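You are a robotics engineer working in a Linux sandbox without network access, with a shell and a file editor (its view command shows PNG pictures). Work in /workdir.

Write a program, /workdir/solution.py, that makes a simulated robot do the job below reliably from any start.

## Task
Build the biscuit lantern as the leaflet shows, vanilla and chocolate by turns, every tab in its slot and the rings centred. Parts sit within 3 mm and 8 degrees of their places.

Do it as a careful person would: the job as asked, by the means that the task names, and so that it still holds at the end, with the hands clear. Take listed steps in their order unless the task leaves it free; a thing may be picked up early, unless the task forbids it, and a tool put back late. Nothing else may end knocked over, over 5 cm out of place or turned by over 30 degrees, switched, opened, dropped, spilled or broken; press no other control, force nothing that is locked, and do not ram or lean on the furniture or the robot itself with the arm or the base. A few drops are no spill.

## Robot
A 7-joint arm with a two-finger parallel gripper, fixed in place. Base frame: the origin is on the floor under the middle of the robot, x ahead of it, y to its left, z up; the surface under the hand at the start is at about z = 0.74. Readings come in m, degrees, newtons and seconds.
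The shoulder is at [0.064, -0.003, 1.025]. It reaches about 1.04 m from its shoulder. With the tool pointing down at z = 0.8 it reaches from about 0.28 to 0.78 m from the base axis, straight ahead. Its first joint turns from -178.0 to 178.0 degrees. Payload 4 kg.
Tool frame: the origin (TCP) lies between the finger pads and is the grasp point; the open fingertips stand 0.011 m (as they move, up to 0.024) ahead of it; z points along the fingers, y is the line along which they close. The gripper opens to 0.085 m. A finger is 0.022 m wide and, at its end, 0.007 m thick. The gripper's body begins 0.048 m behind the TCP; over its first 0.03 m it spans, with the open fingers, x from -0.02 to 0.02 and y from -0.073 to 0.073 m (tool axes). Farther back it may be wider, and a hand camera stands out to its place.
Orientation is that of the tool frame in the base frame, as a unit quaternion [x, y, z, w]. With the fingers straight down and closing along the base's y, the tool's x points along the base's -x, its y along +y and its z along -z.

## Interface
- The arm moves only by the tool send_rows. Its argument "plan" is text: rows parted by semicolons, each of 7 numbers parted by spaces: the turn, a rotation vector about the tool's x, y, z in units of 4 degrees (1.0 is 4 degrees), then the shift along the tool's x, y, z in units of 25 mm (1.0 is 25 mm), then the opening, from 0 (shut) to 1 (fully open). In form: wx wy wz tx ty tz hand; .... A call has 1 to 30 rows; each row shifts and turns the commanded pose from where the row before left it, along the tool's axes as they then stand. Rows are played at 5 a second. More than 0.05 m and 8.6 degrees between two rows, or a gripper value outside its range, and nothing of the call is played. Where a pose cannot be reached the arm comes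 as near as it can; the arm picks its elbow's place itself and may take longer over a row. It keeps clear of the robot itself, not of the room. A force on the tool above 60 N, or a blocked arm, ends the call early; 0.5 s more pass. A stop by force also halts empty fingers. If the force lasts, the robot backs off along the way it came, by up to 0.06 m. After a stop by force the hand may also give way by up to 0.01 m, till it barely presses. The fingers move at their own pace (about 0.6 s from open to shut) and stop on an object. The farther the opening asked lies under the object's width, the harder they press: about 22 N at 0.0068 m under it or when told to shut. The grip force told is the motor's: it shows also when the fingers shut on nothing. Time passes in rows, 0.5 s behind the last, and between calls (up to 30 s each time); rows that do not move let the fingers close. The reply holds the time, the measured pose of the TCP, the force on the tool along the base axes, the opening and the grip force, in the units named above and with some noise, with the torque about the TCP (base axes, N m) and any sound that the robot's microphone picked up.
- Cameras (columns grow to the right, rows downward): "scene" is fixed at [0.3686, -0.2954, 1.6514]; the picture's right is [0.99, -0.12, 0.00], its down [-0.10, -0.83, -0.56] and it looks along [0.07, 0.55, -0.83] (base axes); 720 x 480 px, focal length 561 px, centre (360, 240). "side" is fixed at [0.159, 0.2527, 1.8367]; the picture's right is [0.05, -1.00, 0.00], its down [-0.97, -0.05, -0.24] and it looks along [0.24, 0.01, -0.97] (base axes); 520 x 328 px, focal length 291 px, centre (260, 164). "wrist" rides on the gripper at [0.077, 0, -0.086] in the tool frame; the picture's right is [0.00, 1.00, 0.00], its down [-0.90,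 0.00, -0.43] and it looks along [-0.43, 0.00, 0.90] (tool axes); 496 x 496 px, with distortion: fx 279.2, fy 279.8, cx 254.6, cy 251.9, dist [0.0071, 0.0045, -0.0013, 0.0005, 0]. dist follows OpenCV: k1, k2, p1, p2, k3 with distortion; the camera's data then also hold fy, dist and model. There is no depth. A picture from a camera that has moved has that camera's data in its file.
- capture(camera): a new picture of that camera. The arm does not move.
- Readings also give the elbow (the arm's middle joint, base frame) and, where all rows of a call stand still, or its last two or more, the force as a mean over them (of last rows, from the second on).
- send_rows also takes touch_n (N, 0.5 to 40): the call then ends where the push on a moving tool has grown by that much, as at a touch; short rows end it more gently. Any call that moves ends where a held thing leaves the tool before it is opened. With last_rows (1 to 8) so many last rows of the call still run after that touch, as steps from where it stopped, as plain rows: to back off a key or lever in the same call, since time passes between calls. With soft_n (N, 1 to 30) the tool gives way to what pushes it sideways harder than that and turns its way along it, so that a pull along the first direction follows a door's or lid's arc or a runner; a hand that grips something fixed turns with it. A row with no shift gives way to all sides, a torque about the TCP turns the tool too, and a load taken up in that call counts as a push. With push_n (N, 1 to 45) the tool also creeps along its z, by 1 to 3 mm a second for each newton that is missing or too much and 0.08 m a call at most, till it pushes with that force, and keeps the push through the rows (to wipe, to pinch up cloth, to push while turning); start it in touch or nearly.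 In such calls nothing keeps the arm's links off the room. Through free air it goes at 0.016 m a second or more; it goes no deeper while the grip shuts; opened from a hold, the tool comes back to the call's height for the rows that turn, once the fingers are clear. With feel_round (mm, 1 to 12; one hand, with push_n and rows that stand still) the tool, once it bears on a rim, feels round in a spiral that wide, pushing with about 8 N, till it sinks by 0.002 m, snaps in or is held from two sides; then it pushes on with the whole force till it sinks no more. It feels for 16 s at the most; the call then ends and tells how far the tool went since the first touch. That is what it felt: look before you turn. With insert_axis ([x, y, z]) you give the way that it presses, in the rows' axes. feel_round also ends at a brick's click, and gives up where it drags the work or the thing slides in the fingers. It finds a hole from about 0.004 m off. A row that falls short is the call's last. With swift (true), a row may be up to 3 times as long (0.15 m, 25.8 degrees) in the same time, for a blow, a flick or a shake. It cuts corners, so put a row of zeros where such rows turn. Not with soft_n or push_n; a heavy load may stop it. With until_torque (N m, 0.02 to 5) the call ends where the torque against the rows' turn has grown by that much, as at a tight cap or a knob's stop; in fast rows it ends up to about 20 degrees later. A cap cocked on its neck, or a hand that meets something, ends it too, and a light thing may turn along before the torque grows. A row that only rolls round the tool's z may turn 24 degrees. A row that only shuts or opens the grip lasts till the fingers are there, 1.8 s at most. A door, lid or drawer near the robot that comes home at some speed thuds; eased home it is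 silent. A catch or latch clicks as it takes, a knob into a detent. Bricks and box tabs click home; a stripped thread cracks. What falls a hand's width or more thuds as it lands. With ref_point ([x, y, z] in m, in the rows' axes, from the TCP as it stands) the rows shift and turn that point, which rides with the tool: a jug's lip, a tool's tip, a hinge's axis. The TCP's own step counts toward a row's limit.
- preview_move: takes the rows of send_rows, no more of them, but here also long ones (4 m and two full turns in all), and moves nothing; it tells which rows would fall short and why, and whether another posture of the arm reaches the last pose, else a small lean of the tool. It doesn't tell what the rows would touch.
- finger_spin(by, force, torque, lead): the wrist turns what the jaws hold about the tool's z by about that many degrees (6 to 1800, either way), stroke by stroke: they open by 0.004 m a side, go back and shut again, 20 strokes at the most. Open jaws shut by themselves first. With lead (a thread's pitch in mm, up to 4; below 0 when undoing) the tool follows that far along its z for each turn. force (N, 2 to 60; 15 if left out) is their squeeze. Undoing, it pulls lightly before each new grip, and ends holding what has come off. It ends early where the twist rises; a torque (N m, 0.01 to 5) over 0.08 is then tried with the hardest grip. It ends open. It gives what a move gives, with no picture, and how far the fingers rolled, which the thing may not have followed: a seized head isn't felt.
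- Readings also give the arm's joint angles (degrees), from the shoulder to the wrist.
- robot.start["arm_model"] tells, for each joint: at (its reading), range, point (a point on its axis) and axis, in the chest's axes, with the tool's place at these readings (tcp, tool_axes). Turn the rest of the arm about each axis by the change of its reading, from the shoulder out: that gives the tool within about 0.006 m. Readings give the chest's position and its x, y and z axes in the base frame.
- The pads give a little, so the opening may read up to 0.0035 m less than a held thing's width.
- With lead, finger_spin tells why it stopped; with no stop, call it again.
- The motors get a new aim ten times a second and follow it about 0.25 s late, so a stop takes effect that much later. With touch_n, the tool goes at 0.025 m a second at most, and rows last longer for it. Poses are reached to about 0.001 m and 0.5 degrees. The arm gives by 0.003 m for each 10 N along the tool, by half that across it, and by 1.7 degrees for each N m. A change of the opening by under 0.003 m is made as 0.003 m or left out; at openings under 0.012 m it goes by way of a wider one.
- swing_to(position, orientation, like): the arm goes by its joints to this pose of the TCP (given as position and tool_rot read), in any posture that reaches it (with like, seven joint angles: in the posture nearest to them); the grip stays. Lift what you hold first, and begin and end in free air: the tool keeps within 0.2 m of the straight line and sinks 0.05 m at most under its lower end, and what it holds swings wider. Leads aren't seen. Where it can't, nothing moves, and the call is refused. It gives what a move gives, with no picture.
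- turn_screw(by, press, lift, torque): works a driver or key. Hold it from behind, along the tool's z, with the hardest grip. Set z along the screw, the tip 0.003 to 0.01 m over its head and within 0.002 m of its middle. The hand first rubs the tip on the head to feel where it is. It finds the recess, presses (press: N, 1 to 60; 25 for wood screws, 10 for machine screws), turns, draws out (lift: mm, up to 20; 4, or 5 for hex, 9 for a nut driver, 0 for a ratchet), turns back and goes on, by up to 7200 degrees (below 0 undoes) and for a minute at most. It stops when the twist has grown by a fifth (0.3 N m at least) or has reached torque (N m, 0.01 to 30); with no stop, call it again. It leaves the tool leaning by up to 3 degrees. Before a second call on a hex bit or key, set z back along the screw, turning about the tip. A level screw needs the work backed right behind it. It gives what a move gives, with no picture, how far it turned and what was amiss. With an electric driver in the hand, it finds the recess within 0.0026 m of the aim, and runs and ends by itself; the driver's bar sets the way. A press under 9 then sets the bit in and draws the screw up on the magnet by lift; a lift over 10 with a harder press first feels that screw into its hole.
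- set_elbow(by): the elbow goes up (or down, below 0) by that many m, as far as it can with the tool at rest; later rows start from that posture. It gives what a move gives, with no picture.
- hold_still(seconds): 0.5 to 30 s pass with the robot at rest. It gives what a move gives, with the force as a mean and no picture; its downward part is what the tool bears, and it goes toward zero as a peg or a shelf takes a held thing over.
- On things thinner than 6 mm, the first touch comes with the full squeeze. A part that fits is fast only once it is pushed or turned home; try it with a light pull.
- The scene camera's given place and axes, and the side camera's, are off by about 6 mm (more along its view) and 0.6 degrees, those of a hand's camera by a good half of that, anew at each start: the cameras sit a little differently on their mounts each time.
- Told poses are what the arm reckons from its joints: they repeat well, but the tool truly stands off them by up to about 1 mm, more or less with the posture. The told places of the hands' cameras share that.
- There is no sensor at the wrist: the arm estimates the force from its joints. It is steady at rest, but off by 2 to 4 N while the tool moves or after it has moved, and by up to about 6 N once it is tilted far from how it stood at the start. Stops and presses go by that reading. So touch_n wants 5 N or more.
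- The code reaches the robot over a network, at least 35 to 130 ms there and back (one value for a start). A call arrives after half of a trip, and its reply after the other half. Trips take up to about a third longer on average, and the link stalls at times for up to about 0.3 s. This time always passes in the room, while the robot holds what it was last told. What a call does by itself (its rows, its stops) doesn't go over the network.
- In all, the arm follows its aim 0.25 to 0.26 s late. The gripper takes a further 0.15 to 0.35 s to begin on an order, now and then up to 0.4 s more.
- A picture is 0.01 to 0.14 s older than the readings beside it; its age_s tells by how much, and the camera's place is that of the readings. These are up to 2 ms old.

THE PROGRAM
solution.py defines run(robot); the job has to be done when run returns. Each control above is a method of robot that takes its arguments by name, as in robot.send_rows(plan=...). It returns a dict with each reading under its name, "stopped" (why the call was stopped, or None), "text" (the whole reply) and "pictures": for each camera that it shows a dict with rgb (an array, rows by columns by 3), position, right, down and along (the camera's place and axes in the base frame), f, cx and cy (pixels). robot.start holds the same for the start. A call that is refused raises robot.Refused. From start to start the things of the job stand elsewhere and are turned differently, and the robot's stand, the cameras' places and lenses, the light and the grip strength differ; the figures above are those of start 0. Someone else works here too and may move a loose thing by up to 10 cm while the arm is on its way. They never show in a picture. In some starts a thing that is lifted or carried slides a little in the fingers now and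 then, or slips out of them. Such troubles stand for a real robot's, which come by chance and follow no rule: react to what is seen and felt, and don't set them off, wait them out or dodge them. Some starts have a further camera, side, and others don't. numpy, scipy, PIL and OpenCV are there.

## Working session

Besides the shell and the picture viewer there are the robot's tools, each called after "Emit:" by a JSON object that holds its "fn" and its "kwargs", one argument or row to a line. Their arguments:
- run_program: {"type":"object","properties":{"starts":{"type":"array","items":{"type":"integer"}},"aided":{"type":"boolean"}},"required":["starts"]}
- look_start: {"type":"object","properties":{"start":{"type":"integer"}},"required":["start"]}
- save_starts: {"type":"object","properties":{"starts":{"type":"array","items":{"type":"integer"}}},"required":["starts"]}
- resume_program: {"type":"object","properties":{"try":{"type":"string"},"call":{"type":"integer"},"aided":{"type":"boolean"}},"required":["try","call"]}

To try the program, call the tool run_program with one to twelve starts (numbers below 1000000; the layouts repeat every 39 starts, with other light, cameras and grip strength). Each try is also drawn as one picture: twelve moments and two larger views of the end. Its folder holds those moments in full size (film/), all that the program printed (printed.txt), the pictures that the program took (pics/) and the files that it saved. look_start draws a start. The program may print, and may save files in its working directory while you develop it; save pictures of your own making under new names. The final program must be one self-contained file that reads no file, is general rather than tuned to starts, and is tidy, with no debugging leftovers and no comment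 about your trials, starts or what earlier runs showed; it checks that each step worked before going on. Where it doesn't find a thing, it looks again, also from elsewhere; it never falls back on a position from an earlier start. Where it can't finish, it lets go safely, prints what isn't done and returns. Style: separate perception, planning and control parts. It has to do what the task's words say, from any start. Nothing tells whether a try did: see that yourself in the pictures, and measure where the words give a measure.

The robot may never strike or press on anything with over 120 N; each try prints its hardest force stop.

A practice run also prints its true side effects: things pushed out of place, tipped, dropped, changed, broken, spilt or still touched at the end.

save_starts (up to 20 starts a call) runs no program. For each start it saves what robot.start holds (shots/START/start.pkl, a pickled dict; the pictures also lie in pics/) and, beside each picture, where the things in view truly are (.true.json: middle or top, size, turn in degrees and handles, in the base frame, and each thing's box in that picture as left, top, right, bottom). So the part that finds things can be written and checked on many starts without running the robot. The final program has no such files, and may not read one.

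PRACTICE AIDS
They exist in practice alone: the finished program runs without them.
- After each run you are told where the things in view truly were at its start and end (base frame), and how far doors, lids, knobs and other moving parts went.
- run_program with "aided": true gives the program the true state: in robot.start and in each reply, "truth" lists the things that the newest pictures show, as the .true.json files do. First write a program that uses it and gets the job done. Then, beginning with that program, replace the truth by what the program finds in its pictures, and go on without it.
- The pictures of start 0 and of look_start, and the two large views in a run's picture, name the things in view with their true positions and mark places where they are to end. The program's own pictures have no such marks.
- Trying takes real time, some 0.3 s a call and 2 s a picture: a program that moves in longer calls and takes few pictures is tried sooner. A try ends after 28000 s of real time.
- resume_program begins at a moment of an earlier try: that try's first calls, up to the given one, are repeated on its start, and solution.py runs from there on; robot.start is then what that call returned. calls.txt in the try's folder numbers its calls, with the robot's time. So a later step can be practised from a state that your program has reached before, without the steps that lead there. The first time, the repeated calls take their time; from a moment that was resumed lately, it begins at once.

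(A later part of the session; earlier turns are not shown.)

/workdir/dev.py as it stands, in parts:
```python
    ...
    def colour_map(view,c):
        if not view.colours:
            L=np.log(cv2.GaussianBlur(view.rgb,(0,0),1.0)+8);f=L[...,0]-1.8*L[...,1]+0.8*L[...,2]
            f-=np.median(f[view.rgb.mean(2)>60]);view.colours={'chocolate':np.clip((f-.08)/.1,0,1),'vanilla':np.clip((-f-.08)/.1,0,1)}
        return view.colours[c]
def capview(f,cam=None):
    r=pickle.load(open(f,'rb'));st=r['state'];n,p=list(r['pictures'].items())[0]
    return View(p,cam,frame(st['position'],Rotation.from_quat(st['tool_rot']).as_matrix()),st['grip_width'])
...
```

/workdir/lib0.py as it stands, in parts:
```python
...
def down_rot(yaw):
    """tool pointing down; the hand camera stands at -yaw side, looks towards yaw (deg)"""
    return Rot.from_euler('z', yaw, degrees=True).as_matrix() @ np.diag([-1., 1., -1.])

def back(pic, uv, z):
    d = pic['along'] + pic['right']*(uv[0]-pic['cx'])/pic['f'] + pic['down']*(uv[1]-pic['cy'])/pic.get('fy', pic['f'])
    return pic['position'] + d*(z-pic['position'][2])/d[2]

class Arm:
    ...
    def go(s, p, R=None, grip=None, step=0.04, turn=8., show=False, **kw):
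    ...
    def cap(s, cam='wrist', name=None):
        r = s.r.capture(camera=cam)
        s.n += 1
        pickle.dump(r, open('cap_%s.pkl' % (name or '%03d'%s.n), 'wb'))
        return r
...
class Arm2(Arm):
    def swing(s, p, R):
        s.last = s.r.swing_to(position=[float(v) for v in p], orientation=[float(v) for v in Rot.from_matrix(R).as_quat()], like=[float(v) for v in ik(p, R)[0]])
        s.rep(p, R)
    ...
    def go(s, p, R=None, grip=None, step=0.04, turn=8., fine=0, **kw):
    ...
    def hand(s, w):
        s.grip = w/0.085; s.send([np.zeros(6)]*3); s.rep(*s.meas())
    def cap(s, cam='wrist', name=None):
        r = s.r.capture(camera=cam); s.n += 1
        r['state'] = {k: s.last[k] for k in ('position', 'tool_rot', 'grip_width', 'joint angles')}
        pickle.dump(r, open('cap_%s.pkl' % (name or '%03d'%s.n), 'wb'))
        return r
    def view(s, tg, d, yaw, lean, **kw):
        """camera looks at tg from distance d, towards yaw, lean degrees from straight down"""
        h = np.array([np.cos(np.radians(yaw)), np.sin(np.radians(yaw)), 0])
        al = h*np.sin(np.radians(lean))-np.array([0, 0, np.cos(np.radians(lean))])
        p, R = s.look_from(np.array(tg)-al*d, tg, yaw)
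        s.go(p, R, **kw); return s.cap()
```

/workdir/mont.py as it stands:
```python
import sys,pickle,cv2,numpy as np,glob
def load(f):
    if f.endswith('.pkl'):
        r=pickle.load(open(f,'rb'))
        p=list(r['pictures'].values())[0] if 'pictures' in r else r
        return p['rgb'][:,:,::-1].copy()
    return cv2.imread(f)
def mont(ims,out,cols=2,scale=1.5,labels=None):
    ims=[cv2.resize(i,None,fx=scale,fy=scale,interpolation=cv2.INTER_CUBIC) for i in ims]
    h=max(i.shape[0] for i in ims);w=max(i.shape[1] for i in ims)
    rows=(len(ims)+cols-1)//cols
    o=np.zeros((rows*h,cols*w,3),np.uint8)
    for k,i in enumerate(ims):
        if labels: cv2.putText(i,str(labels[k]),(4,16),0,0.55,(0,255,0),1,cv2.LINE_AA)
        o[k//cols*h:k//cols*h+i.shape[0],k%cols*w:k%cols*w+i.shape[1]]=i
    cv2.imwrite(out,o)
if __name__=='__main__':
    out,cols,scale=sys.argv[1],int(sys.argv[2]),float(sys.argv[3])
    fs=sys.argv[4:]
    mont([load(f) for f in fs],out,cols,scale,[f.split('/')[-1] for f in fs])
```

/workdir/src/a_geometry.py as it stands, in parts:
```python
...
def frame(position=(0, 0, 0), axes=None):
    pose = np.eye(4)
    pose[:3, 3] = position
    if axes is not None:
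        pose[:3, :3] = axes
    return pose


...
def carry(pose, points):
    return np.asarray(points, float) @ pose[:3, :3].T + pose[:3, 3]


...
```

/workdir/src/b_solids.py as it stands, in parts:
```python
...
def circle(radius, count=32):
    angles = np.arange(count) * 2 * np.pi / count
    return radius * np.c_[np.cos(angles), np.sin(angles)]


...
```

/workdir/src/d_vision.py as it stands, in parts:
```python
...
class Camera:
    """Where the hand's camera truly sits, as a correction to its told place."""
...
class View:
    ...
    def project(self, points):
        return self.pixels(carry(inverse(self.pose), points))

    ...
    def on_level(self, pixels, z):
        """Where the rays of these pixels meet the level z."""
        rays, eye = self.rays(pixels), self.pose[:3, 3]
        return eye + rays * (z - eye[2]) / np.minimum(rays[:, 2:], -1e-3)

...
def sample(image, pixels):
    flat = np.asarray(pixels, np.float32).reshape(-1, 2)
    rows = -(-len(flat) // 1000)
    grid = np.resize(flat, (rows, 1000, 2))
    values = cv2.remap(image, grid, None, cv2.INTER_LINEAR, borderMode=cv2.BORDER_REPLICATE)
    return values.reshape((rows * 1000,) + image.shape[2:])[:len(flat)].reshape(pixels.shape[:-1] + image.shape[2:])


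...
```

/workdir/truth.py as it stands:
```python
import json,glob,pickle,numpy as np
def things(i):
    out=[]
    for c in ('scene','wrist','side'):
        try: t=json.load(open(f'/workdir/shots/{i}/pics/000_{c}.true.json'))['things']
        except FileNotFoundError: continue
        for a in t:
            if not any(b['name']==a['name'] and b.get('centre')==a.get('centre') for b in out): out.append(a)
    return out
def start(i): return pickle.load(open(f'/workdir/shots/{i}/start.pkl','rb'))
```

View /workdir/v/a.png

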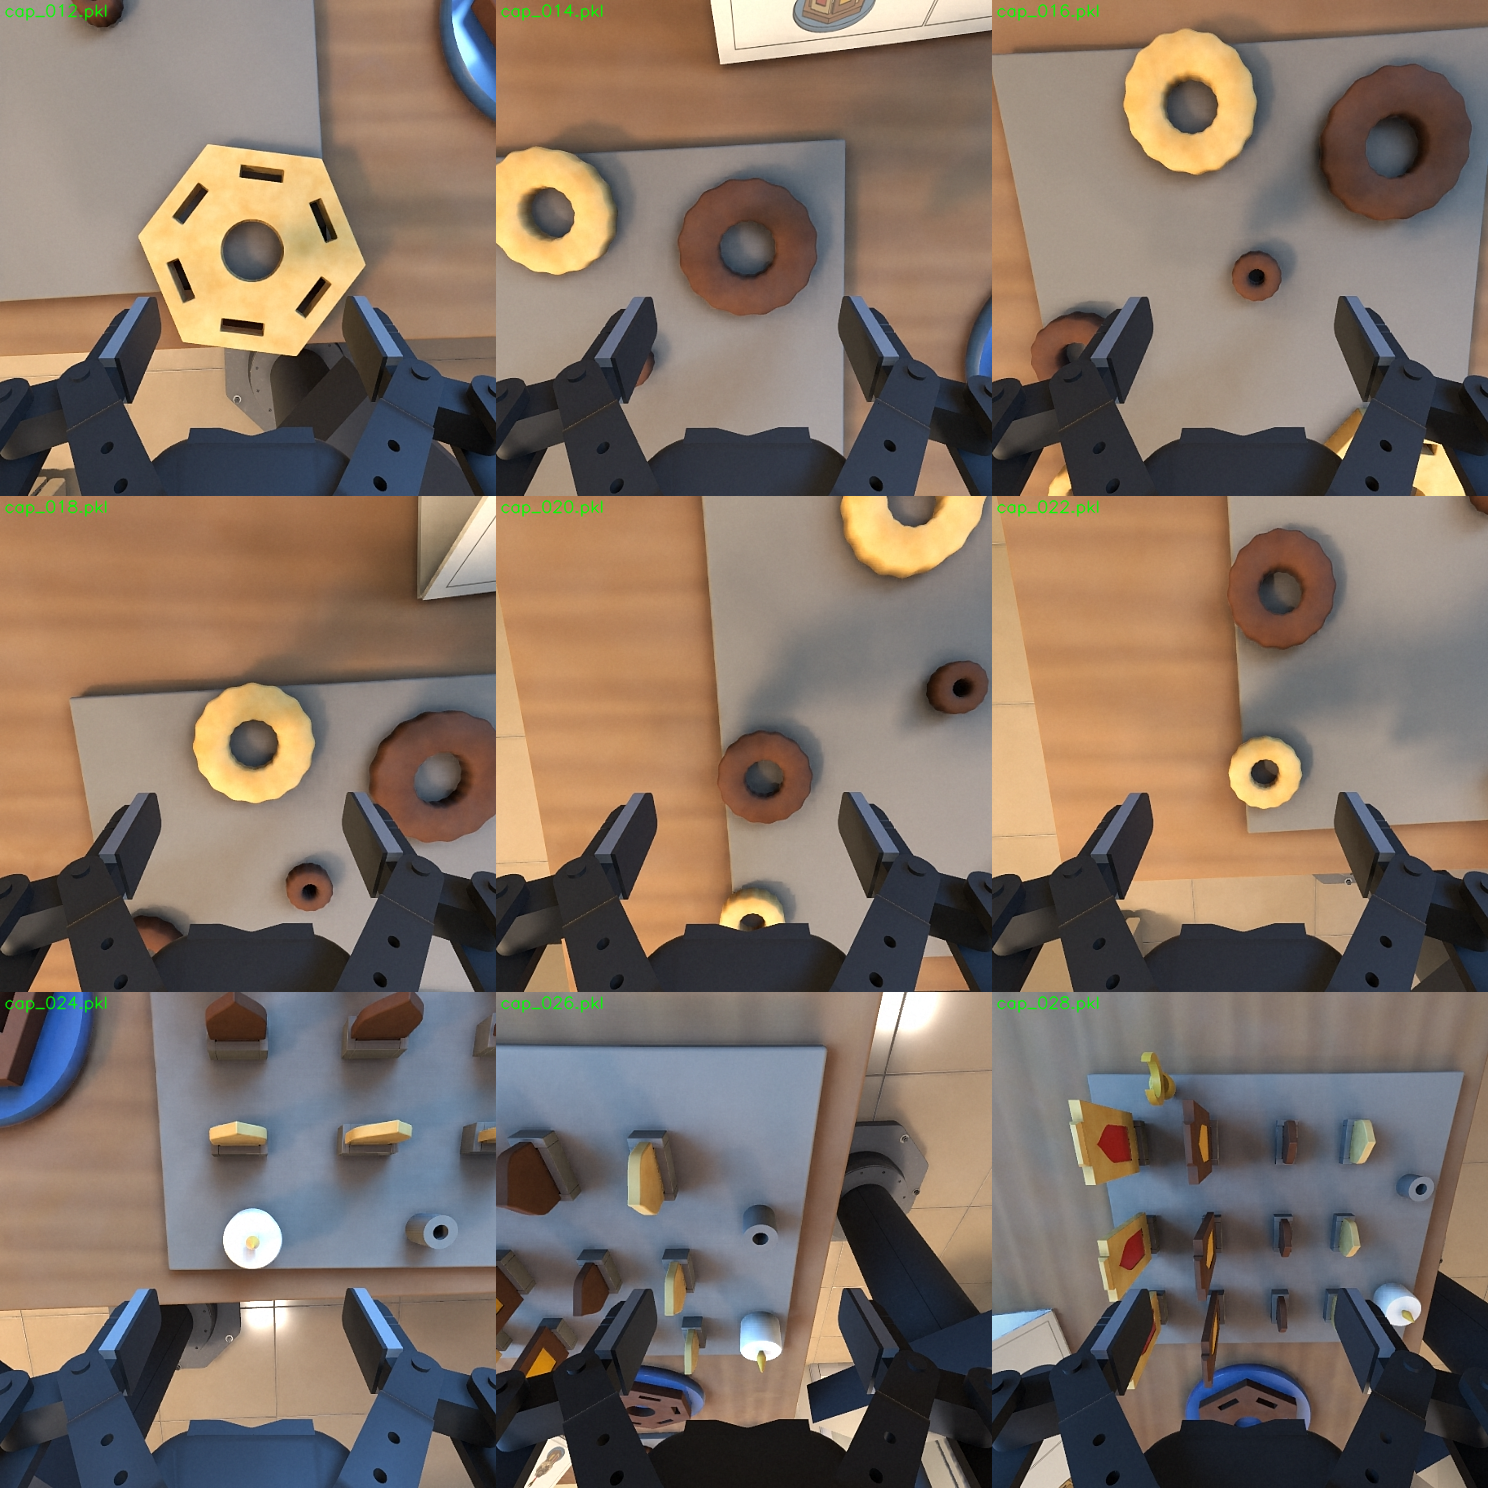

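```bash
cd /workdir; cat >> dev.py <<'EOF'
def rectify(view,pose,hx,hy,res=0.2,grid=5,gamma=0.8):
    """picture of the plane z=0 of pose, x right, y up; mm grid"""
    gx=np.arange(-hx,hx,res)+res/2;gy=-(np.arange(-hy,hy,res)+res/2)
    X,Y=np.meshgrid(gx,gy);P=carry(pose,np.stack([X,Y,0*X],-1)*MM)
    im=np.ascontiguousarray((255*(sample(view.rgb,view.project(P))[:,:,::-1]/255)**gamma).astype(np.uint8))
    if grid:
        for x in np.arange(-(hx//grid)*grid,hx,grid):
            for y in np.arange(-(hy//grid)*grid,hy,grid):
                cv2.circle(im,(int(round((x+hx)/res-.5)),int(round((hy-y)/res-.5))),2 if x==0 or y==0 else 1,(0,255,0) if x%10==0 and y%10==0 else (255,255,0),-1)
    return im
EOF
cat > t_ring.py <<'EOF'
from dev import *
cam=Camera();cam.correction,B=pickle.load(open('cal8.pkl','rb'))
from scipy.optimize import least_squares
out=[]
for i,col in ((14,'chocolate'),(18,'vanilla'),(20,'chocolate'),(22,'vanilla'),(16,'chocolate')):
    v=capview('runs/005_start8/cap_%03d.pkl'%i,cam);v2=capview('runs/005_start8/cap_%03d.pkl'%(i+1),cam)
    m=(colour_map(v,col)>.5).astype(np.uint8)
    n,lab,st,ce=cv2.connectedComponentsWithStats(m)
    k=min([j for j in range(1,n) if st[j,4]>500],key=lambda j:np.hypot(*(ce[j]-[255,260])))
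    c=v.on_level(ce[k],0.761)[0];print(i,c)
    out+= [rectify(v,frame(c),45,45,0.18),]
    out+= [rectify(v2,frame(c),45,45,0.18),]
mont([out[i] for i in (0,2,4,6,8,9)],'v/a.png',3,1)
mont([out[i] for i in (1,3,5,7)],'v/b.png',2,1)
EOF
python3 t_ring.py
```

```text
14 [0.335 0.523 0.761]
18 [0.274 0.619 0.761]
20 [0.113 0.572 0.761]
22 [0.034 0.509 0.761]
16 [0.228 0.527 0.761]
```

View /workdir/v/a.png

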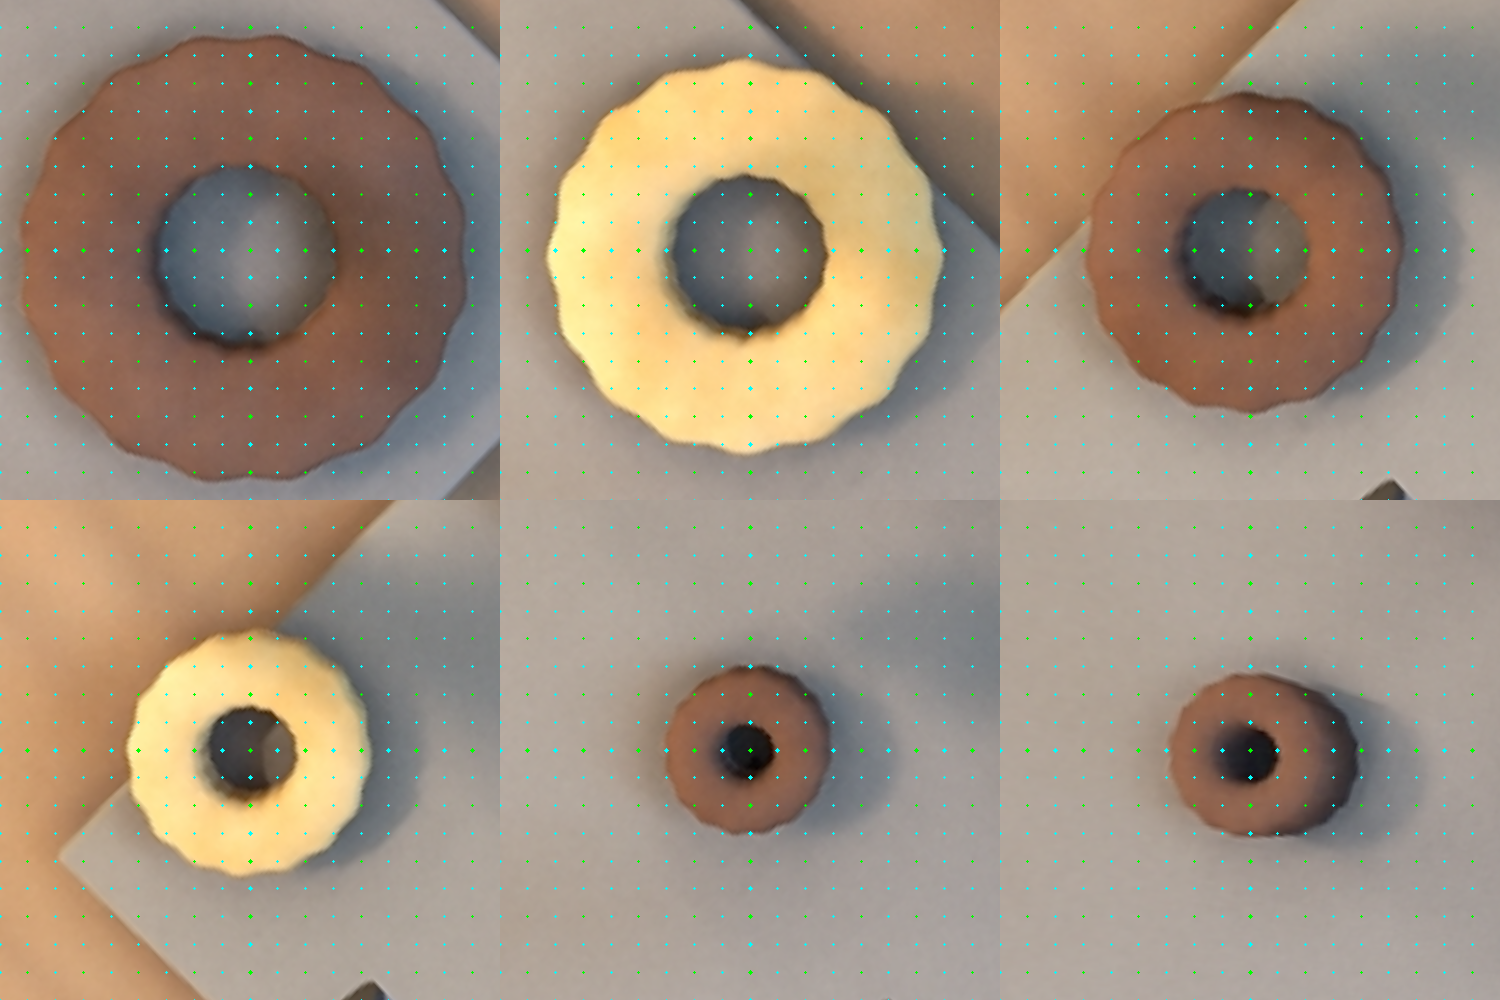

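```bash
cd /workdir; python3 mont.py v/a.png 4 0.75 runs/004_start9/cap_0{03,04,05,06,07,08,09,10,11,12,13,14,15,16,17,18}.pkl; cat exp4.py | head -40
```

```text
def run(robot):
    a = Arm2(robot); a.grip=0
    sc = pickle.load(open('/workdir/shots/8/start.pkl','rb'))['pictures']['scene']
    tg = sc['position']+sc['along']*0.24
    zt = sc['right']; yt = sc['along']; xt = np.cross(yt, zt)
    R = Rot.from_matrix(np.c_[xt, yt, zt]).as_matrix()
    def go(p,R):
        a.p,a.R=a.meas(); a.send(a.rows(p,R)+[np.zeros(6)]); a.rep(p,R)
    go(np.array([0.62,-0.1,1.38]), R)
    go(tg+sc['along']*0.06+zt*0.05, R); a.cap('scene')
    go(tg-zt*0.03-sc['along']*0.06, R); a.cap('scene'); a.cap()
    go(tg+sc['along']*0.02, R); a.cap('scene')
    R9=R@Rot.from_euler('z', -90, degrees=True).as_matrix()
    go(tg+sc['along']*0.02, R9); a.cap('scene')
    go(tg+sc['along']*0.08+zt*0.12, R9); a.cap('scene')
    go(tg+sc['along']*0.08+zt*0.12, R); a.cap('scene')
```

View /workdir/v/a.png

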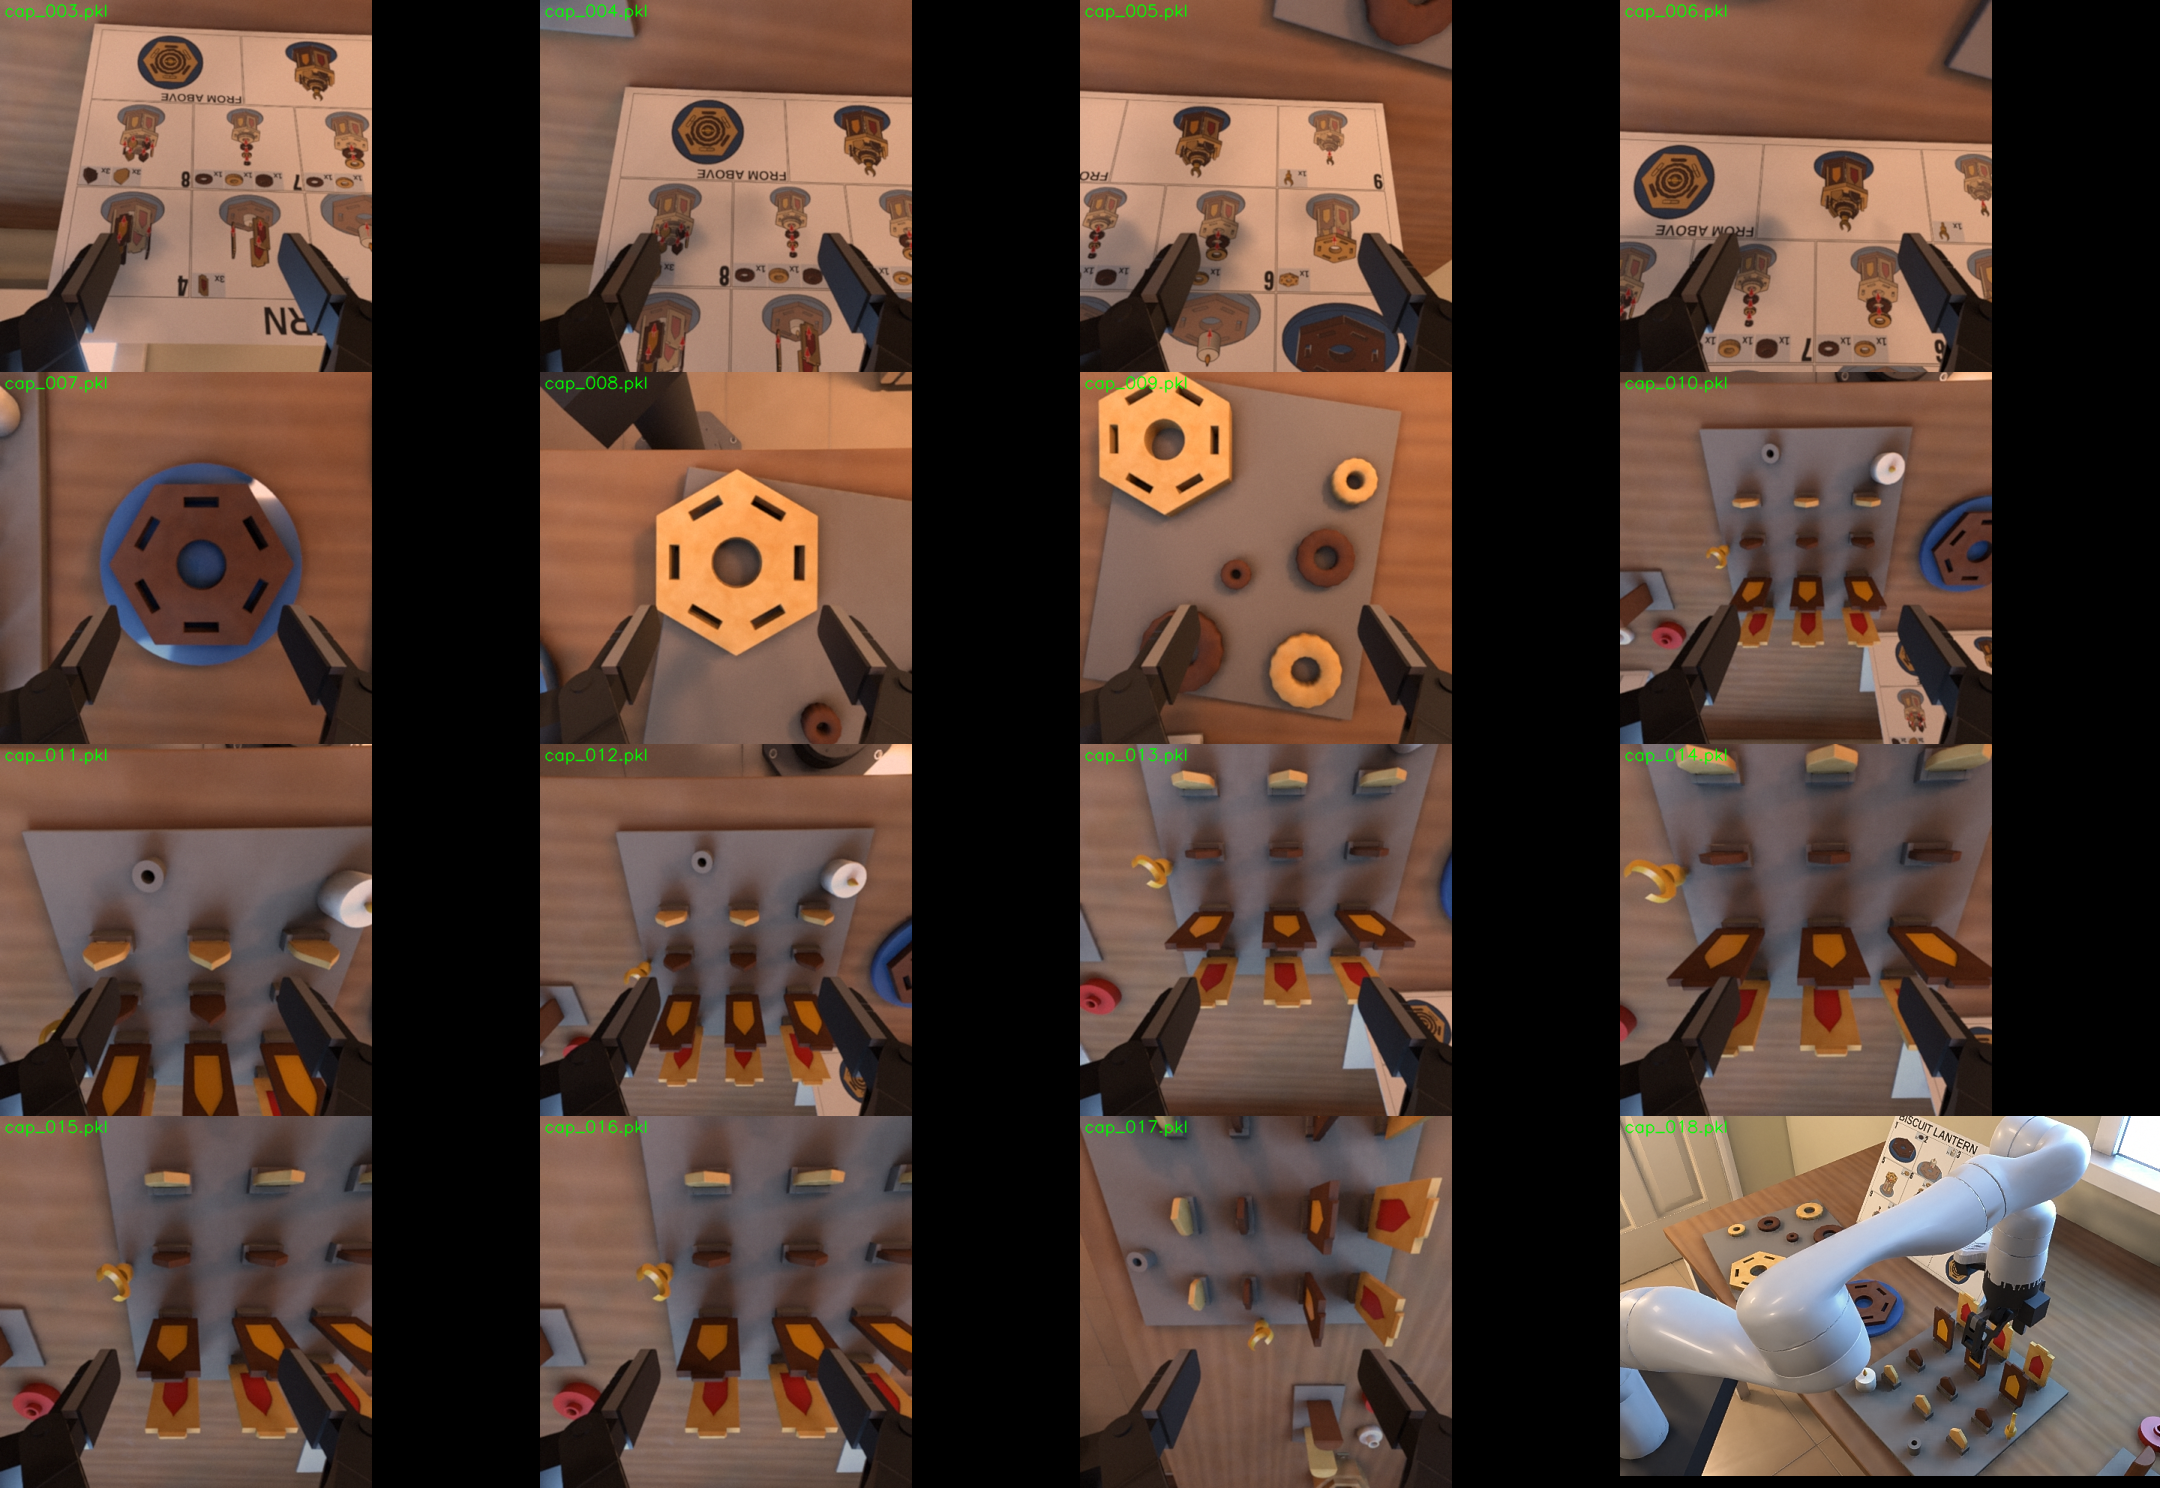

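```bash
cd /workdir; python3 - <<'EOF'
from truth import *
from lib0 import *
s=start(0)
for t in things(0): print(t['name'],t.get('centre'),t.get('size'),{k:v for k,v in t.items() if k not in('name','centre','size','box')})
p=s['pictures']['scene']
print(back(p,(460,421),0.78),back(p,(338,226),0.764),back(p,(439,387),0.77),back(p,(319,328),0.758))
EOF
cat exp2.py | head -30
```

```text
vanilla window biscuit [0.626, 0.265, 0.799] [0.048, 0.007, 0.097] {'yaw': -45.0, 'tilt': 0, 'foot_top_z': [0.751, 0.848]}
chocolate leaf biscuit [0.53, 0.17, 0.775] [0.034, 0.007, 0.041] {'yaw': -45.0, 'tilt': 0, 'foot_top_z': [0.755, 0.796]}
chocolate window biscuit [0.58, 0.219, 0.799] [0.048, 0.007, 0.097] {'yaw': -45.0, 'tilt': 0, 'foot_top_z': [0.751, 0.848]}
vanilla leaf biscuit [0.488, 0.127, 0.775] [0.034, 0.007, 0.041] {'yaw': -45.0, 'tilt': 0, 'foot_top_z': [0.755, 0.796]}
vanilla window biscuit [0.686, 0.205, 0.799] [0.048, 0.007, 0.097] {'yaw': -45.0, 'tilt': 0, 'foot_top_z': [0.751, 0.848]}
chocolate leaf biscuit [0.59, 0.11, 0.775] [0.034, 0.007, 0.041] {'yaw': -45.0, 'tilt': 0, 'foot_top_z': [0.755, 0.796]}
chocolate window biscuit [0.64, 0.159, 0.799] [0.048, 0.007, 0.097] {'yaw': -45.0, 'tilt': 0, 'foot_top_z': [0.751, 0.848]}
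vanilla leaf biscuit [0.548, 0.067, 0.775] [0.034, 0.007, 0.041] {'yaw': -45.0, 'tilt': 0, 'foot_top_z': [0.755, 0.796]}
vanilla window biscuit [0.746, 0.145, 0.799] [0.048, 0.007, 0.097] {'yaw': -45.0, 'tilt': 0, 'foot_top_z': [0.751, 0.848]}
chocolate leaf biscuit [0.651, 0.049, 0.775] [0.034, 0.007, 0.041] {'yaw': -45.0, 'tilt': 0, 'foot_top_z': [0.755, 0.796]}
chocolate window biscuit [0.7, 0.099, 0.799] [0.048, 0.007, 0.097] {'yaw': -45.0, 'tilt': 0, 'foot_top_z': [0.751, 0.848]}
vanilla leaf biscuit [0.608, 0.007, 0.775] [0.034, 0.007, 0.041] {'yaw': -45.0, 'tilt': 0, 'foot_top_z': [0.755, 0.796]}
battery candle [0.345, 0.131, 0.758] [0.037, 0.037, 0.048] {'yaw': 56.0, 'tilt': 90, 'foot_top_z': [0.732, 0.784]}
roof biscuit [0.114, 0.375, 0.757] [0.143, 0.124, 0.014] {'yaw': -54.0, 'tilt': 0, 'foot_top_z': [0.75, 0.764]}
largest ring biscuit [0.343, 0.518, 0.755] [0.082, 0.082, 0.011] {'yaw': -74.0, 'tilt': 0, 'foot_top_z': [0.75, 0.761]}
large ring biscuit [0.263, 0.631, 0.755] [0.071, 0.071, 0.011] {'yaw': -133.0, 'tilt': 0, 'foot_top_z': [0.75, 0.761]}
[ 0.5503309  -0.06761662  0.78      ] [0.39984582 0.33055289 0.764     ] [ 0.53055694 -0.00795326  0.77      ] [0.34661804 0.12338062 0.758     ]

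def run(robot):
    a = Arm2(robot)
    B = np.array([0.443, 0.305, 0.764]); z = np.array([0, 0, 1.])
    a.swing([0.40, 0.27, 1.0], down_rot(223))
    print(a.last['text'])
    for yaw in (73, 133, 193, 253, 313, 373):
        a.view(B, 0.175, yaw, 25.5, fine=1 if yaw < 200 else 0)
    for yaw, lean, d in ((313, 0, 0.17), (223, 0, 0.17), (133, 0, 0.17), (133, 45, 0.2), (223, 25, 0.28)):
        a.view(B, d, yaw, lean)
    a.view([0.176, 0.344, 0.764], 0.165, 223, 0)
    a.view([0.176, 0.344, 0.764], 0.175, 133, 30)
    for tg in ([0.333, 0.521, 0.761], [0.233, 0.542, 0.761], [0.271, 0.617, 0.761], [0.119, 0.591, 0.761], [0.037, 0.528, 0.761]):
        a.view(tg, 0.155, 223, 10)
        a.view(tg, 0.16, 163, 35)
    a.go([0.35, 0.3, 0.98], down_rot(223))
    a.go([0.5, 0.05, 0.95], down_rot(223))
    a.view([0.451, 0.054, 0.785], 0.16, 223, 10)
    a.view([0.451, 0.054, 0.785], 0.16, 133, 45)
    a.view([0.54, -0.023, 0.77], 0.17, 133, 40)
    a.view([0.54, -0.023, 0.77], 0.17, 223, 10)
    a.go([0.55, 0.1, 0.98], down_rot(183))
    a.view([0.62, 0.11, 0.78], 0.25, 133, 20)
    a.view([0.62, 0.11, 0.78], 0.25, 223, 0)
    a.view([0.62, 0.11, 0.78], 0.25, 313, 20)
    a.go([0.6, 0.15, 0.95], down_rot(313))
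    W = np.array([0.585, 0.192, 0.799])
    a.go(W+z*0.1, down_rot(313), grip=0.3); a.cap()
    a.go(W+z*0.045, down_rot(313), step=0.01, fine=1, ); a.cap()
    a.hand(0); a.cap()
```

```bash
cd /workdir; cat > exp5.py <<'EOF'

def run(robot):
    a = Arm2(robot)
    B = np.array([0.40, 0.33, 0.764]); z = np.array([0, 0, 1.])
    a.swing([0.36, 0.29, 1.0], down_rot(225))
    for yaw, lean, d in ((135, 25.5, 0.175), (135, 0, 0.17), (225, 25.5, 0.175), (315, 25.5, 0.175), (315, 0, 0.17), (315, 45, 0.2), (225, 25, 0.28)):
        a.view(B, d, yaw, lean)
    a.swing([0.36, 0.15, 0.98], down_rot(200))
    C = [0.345, 0.131, 0.758]
    a.view(C, 0.14, 200, 0); a.view(C, 0.15, 146, 50)
    F = [0.55, -0.068, 0.78]
    a.swing([0.55, -0.07, 0.98], down_rot(135))
    a.view(F, 0.14, 135, 20); a.view(F, 0.13, 135, 58); a.view(F, 0.13, 90, 58); a.view(F, 0.13, 45, 58)
    a.view([0.548, 0.067, 0.775], 0.14, 45, 58)
    a.view([0.53, -0.008, 0.77], 0.13, 60, 55)
    a.go([0.55, -0.05, 0.98], down_rot(90))
    a.swing([0.608, 0.007, 0.95], down_rot(135))
    a.go([0.608, 0.007, 0.86], down_rot(135), grip=0.3); a.cap()
    a.go([0.608, 0.007, 0.8045], down_rot(135), step=0.01); a.cap()
    a.hand(0); a.cap()
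    a.go([0.608, 0.007, 0.88], down_rot(135), step=0.02); a.cap()
    a.go([0.66, -0.11, 0.90], down_rot(135))
    a.hand(0.04); print(a.last['text'])
    a.hand(0.085)
    a.view([0.66, -0.11, 0.74], 0.2, 135, 5)
    a.go([0.66, 0.0, 1.0], down_rot(135))
    a.go([0.7, 0.099, 0.95], down_rot(135), grip=0.3)
    a.go([0.7, 0.099, 0.844], down_rot(135), step=0.015)
    a.hand(0)
    a.go([0.7, 0.099, 0.96], down_rot(135), step=0.02); a.cap()
    a.go([0.73, -0.04, 0.96], down_rot(135))
    a.hand(0.04); print(a.last['text'])
    a.hand(0.085); print(a.last['text'])
    a.view([0.73, -0.04, 0.74], 0.22, 135, 5)
EOF
cat lib0.py exp5.py > solution.py
```

```text
(no output)
```

Emit:
{"fn": "run_program", "kwargs": {
  "starts": [0]
}}

```text
start 0: the program ran to its end; ended at 80 s after 59 calls; force stops 0; side effects: none; picture: runs/008_start0/film.png
truly, at the start (base frame, m): vanilla window biscuit middle [0.626, 0.265, 0.799], turned -45.0 degrees; chocolate leaf biscuit middle [0.53, 0.17, 0.775], turned -45.0 degrees; chocolate window biscuit middle [0.58, 0.219, 0.799], turned -45.0 degrees; vanilla leaf biscuit middle [0.488, 0.127, 0.775], turned -45.0 degrees; vanilla window biscuit middle [0.686, 0.205, 0.799], turned -45.0 degrees; chocolate leaf biscuit middle [0.59, 0.11, 0.775], turned -45.0 degrees; chocolate window biscuit middle [0.64, 0.159, 0.799], turned -45.0 degrees; vanilla leaf biscuit middle [0.548, 0.067, 0.775], turned -45.0 degrees; vanilla window biscuit middle [0.746, 0.145, 0.799], turned -45.0 degrees; chocolate leaf biscuit middle [0.651, 0.049, 0.775], turned -45.0 degrees; chocolate window biscuit middle [0.7, 0.099, 0.799], turned -45.0 degrees; vanilla leaf biscuit middle [0.608, 0.007, 0.775], turned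 -45.0 degrees; battery candle middle [0.345, 0.131, 0.758], turned 56.0 degrees; roof biscuit middle [0.114, 0.375, 0.757], turned -54.0 degrees; largest ring biscuit middle [0.343, 0.518, 0.755], turned -74.0 degrees; large ring biscuit middle [0.263, 0.631, 0.755], turned -133.0 degrees
truly, at the end (base frame, m): vanilla window biscuit middle [0.626, 0.265, 0.799], turned -45.0 degrees; chocolate leaf biscuit middle [0.53, 0.17, 0.775], turned -45.0 degrees; chocolate window biscuit middle [0.58, 0.219, 0.799], turned -45.0 degrees; vanilla leaf biscuit middle [0.488, 0.127, 0.775], turned -45.0 degrees; vanilla window biscuit middle [0.686, 0.205, 0.799], turned -45.0 degrees; chocolate leaf biscuit middle [0.59, 0.11, 0.775], turned -45.0 degrees; chocolate window biscuit middle [0.64, 0.159, 0.799], turned -45.0 degrees; vanilla leaf biscuit middle [0.548, 0.067, 0.775], turned -45.0 degrees; vanilla window biscuit middle [0.746, 0.145, 0.799], turned -45.0 degrees; chocolate leaf biscuit middle [0.651, 0.049, 0.775], turned -45.0 degrees; chocolate window biscuit middle [0.775, -0.09, 0.764], turned 131.0 degrees; vanilla leaf biscuit middle [0.659, -0.11, 0.76], turned -45.0 degrees; battery candle middle [0.345, 0.131, 0.758], turned 56.0 degrees; roof biscuit middle [0.114, 0.375, 0.757], turned -54.0 degrees; largest ring biscuit middle [0.343, 0.518, 0.755], turned -74.0 degrees; large ring biscuit middle [0.263, 0.631, 0.755], turned -133.0 degrees
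bout the tool's z of: [160.0, -240.0]
chest position: [0.0001, -0.0, 1.0247]
chest axes: [[1.0, 0.0, 0.0], [0.0, 1.0, 0.0], [0.0, 0.0, 1.0]]
heard: thud
61.8 [ 0.6597 -0.1103  0.9   ] e [0. 0. 0.] [0. 0. 0.] F [-0.7, -2.5, 1.4] w 0.0853 0.1 None [-10  48   1  61  -1  72 -34]
63.2 [ 0.6426 -0.0926  0.8317] e [-0.1  0.4 -0.2] [0.15 0.12 0.21] F [2.6, -2.5, -1.0] w 0.0853 0.0 None [  4  42   9  92  14  32 -54]
65.1 [0.66 0.   1.  ] e [ 0.1 -0.2 -0.1] [-0.19 -0.17  0.08] F [-0.4, -1.0, 0.5] w 0.0853 0.1 None [  0  43   0  52   0  85 -45]
66.6 [0.7   0.099 0.95 ] e [0.3 0.3 0.3] [ 0.19  0.17 -0.03] F [0.6, 1.2, 0.7] w 0.0256 0.0 None [  9  53   0  41   0  86 -54]
68.9 [0.7   0.099 0.844] e [ 0.2 -0.7 -0.1] [ 0.19  0.17 -0.03] F [2.0, -2.6, 0.6] w 0.0256 0.0 None [  9  57   0  53   0  71 -54]
70.5 [0.7002 0.0983 0.844 ] e [0. 0. 0.] [0. 0. 0.] F [1.7, -2.3, 1.1] w 0.0064 21.2 None [  9  56   0  53   0  71 -54]
72.5 [0.7   0.099 0.96 ] e [-0.8  0.7 -0.8] [ 0.06 -0.15 -0.13] F [-0.5, -0.3, -1.0] w 0.0064 21.5 None [  9  52   1  41  -1  87 -54]
74.2 [ 0.73 -0.04  0.96] e [ 0.  -0.1  1.2] [-0.45 -0.19 -0.03] F [0.5, 0.0, -0.2] w 0.0064 21.4 None [ -3  58   2  28  -1  94 -41]
76.0 [ 0.73   -0.04    0.9612] e [0. 0. 0.] [0. 0. 0.] F [0.4, 0.0, 0.0] w 0.04 0.1 None [ -3  58   2  28  -1  94 -41]
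clock: 76.0
position: [0.73, -0.04, 0.9612]
tool_rot: [0.924, -0.383, 0.003, 0.003]
contact_force: [0.4, 0.0, 0.0]
mean force: [0.42, 0.07, -0.03]
wrist_torque: [0.08, 0.13, 0.03]
grip_width: 0.04
grasp_force: 0.1
joint angles: [-3.0, 57.8, 1.5, 28.2, -0.8, 93.8, -41.4]
elbow: [0.415, -0.0241, 1.249]
joints allow a turn about the tool's z of: [140.0, -220.0]
chest position: [0.0001, -0.0, 1.0247]
chest axes: [[1.0, 0.0, 0.0], [0.0, 1.0, 0.0], [0.0, 0.0, 1.0]]
heard: thud
77.9 [ 0.73   -0.0399  0.9612] e [0. 0. 0.] [0. 0. 0.] F [0.5, 0.0, 0.0] w 0.0853 0.0 None [ -3  58   2  28  -1  94 -41]
clock: 77.9
position: [0.73, -0.0399, 0.9612]
tool_rot: [0.924, -0.383, 0.003, 0.003]
contact_force: [0.5, 0.0, 0.0]
mean force: [0.45, 0.03, 0.0]
wrist_torque: [0.1, 0.15, 0.03]
grip_width: 0.0853
grasp_force: 0.0
joint angles: [-3.0, 57.8, 1.5, 28.2, -0.8, 93.8, -41.4]
elbow: [0.415, -0.0241, 1.249]
joints allow a turn about the tool's z of: [140.0, -220.0]
chest position: [0.0001, -0.0, 1.0247]
chest axes: [[1.0, 0.0, 0.0], [0.0, 1.0, 0.0], [0.0, 0.0, 1.0]]
79.6 [ 0.7138 -0.0238  0.8516] e [0.2 0.8 0.3] [ 0.22 -0.05  0.09] F [1.3, -0.9, -0.7] w 0.0848 0.0 None [  7  48   3  74  18  46 -61]
```

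```bash
cd /workdir; ls runs/008_start0/*.pkl | wc -l; grep -n "None\|stop" runs/008_start0/printed.txt | cut -c1-150 | sed -n 9,20p; python3 mont.py v/a.png 3 1.0 runs/008_start0/cap_0{09,11,12,13,14,15}.pkl
```

```text
22
9:27.3 [0.36 0.15 0.98] e [ 0.  -0.2  0.7] [ 0.17 -0.32 -0.08] F [-1.7, -1.9, -0.3] w 0.0853 0.0 None [ 26   8  -1 111   0  61  -7]
10:29.1 [0.3145 0.1199 0.7872] e [14.4  9.9 63.8] [-3.14  8.49 -0.23] F [-0.3, 0.7, 0.4] w 0.0853 0.0 None [ 32  12   5 145  11   7 -19]
11:31.7 [0.3526 0.1259 0.8081] e [0.4 0.4 0.3] [ 0.07 -0.29  0.2 ] F [-0.3, -0.4, 1.5] w 0.0853 0.0 None [  4  36  -4 114 -18  49 -28]
12:34.1 [ 0.55 -0.07  0.98] e [-0.6 -0.4  0.3] [0.09 0.21 0.23] F [1.2, 0.0, -0.7] w 0.0853 0.1 None [ -8  28   0  81   0  70 -37]
13:35.9 [ 0.5355 -0.0535  0.8186] e [ 1.5  0.7 -0.8] [-0.14 -0.17 -0.37] F [1.3, -0.5, -1.2] w 0.0853 0.1 None [ -2  36   3 103   4  37 -44]
14:37.7 [ 0.5494 -0.0674  0.8177] e [ 0.2 -0.3  0.3] [ 0.12 -0.    0.02] F [0.9, 0.1, -0.2] w 0.0853 0.0 None [-20  60  -8  60  -9  88 -27]
15:39.7 [ 0.55   -0.0671  0.8177] e [-0.2 -0.4 -0.1] [-0.15 -0.16 -0.05] F [0.3, 0.9, 1.8] w 0.0853 0.1 None [-29  49  -5  85 -28  63 -48]
16:41.7 [ 0.5506 -0.0674  0.8177] e [-0.3 -0.   0.8] [-0.02  0.18  0.21] F [0.8, -0.3, 1.8] w 0.0853 0.1 None [-32  39  -7 112 -57  31 -58]
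17:43.4 [0.5426 0.0616 0.818 ] e [-0.1  0.7 -0.5] [ 0.01 -0.32 -0.06] F [2.0, 1.0, 1.4] w 0.0853 0.0 None [-25  38 -22 121 -76  13 -52]
18:44.7 [ 0.5314 -0.0055  0.8076] e [ 0.4 -0.4 -0. ] [-0.03  0.45  0.02] F [1.3, 2.3, 0.6] w 0.0853 0.1 None [-22  39  -3 111 -51  35 -57]
19:46.8 [ 0.55 -0.05  0.98] e [-0.3 -0.1  0.9] [-0.   -0.32 -0.16] F [-0.5, -0.5, 0.4] w 0.0853 0.2 None [  3  28  14  83  -7  70 -78]
20:49.1 [0.608 0.007 0.95 ] e [ 0.4 -0.2  0. ] [0.09 0.21 0.23] F [0.0, -1.2, -0.3] w 0.0853 0.0 None [  1  37   1  72  -1  71 -45]
```

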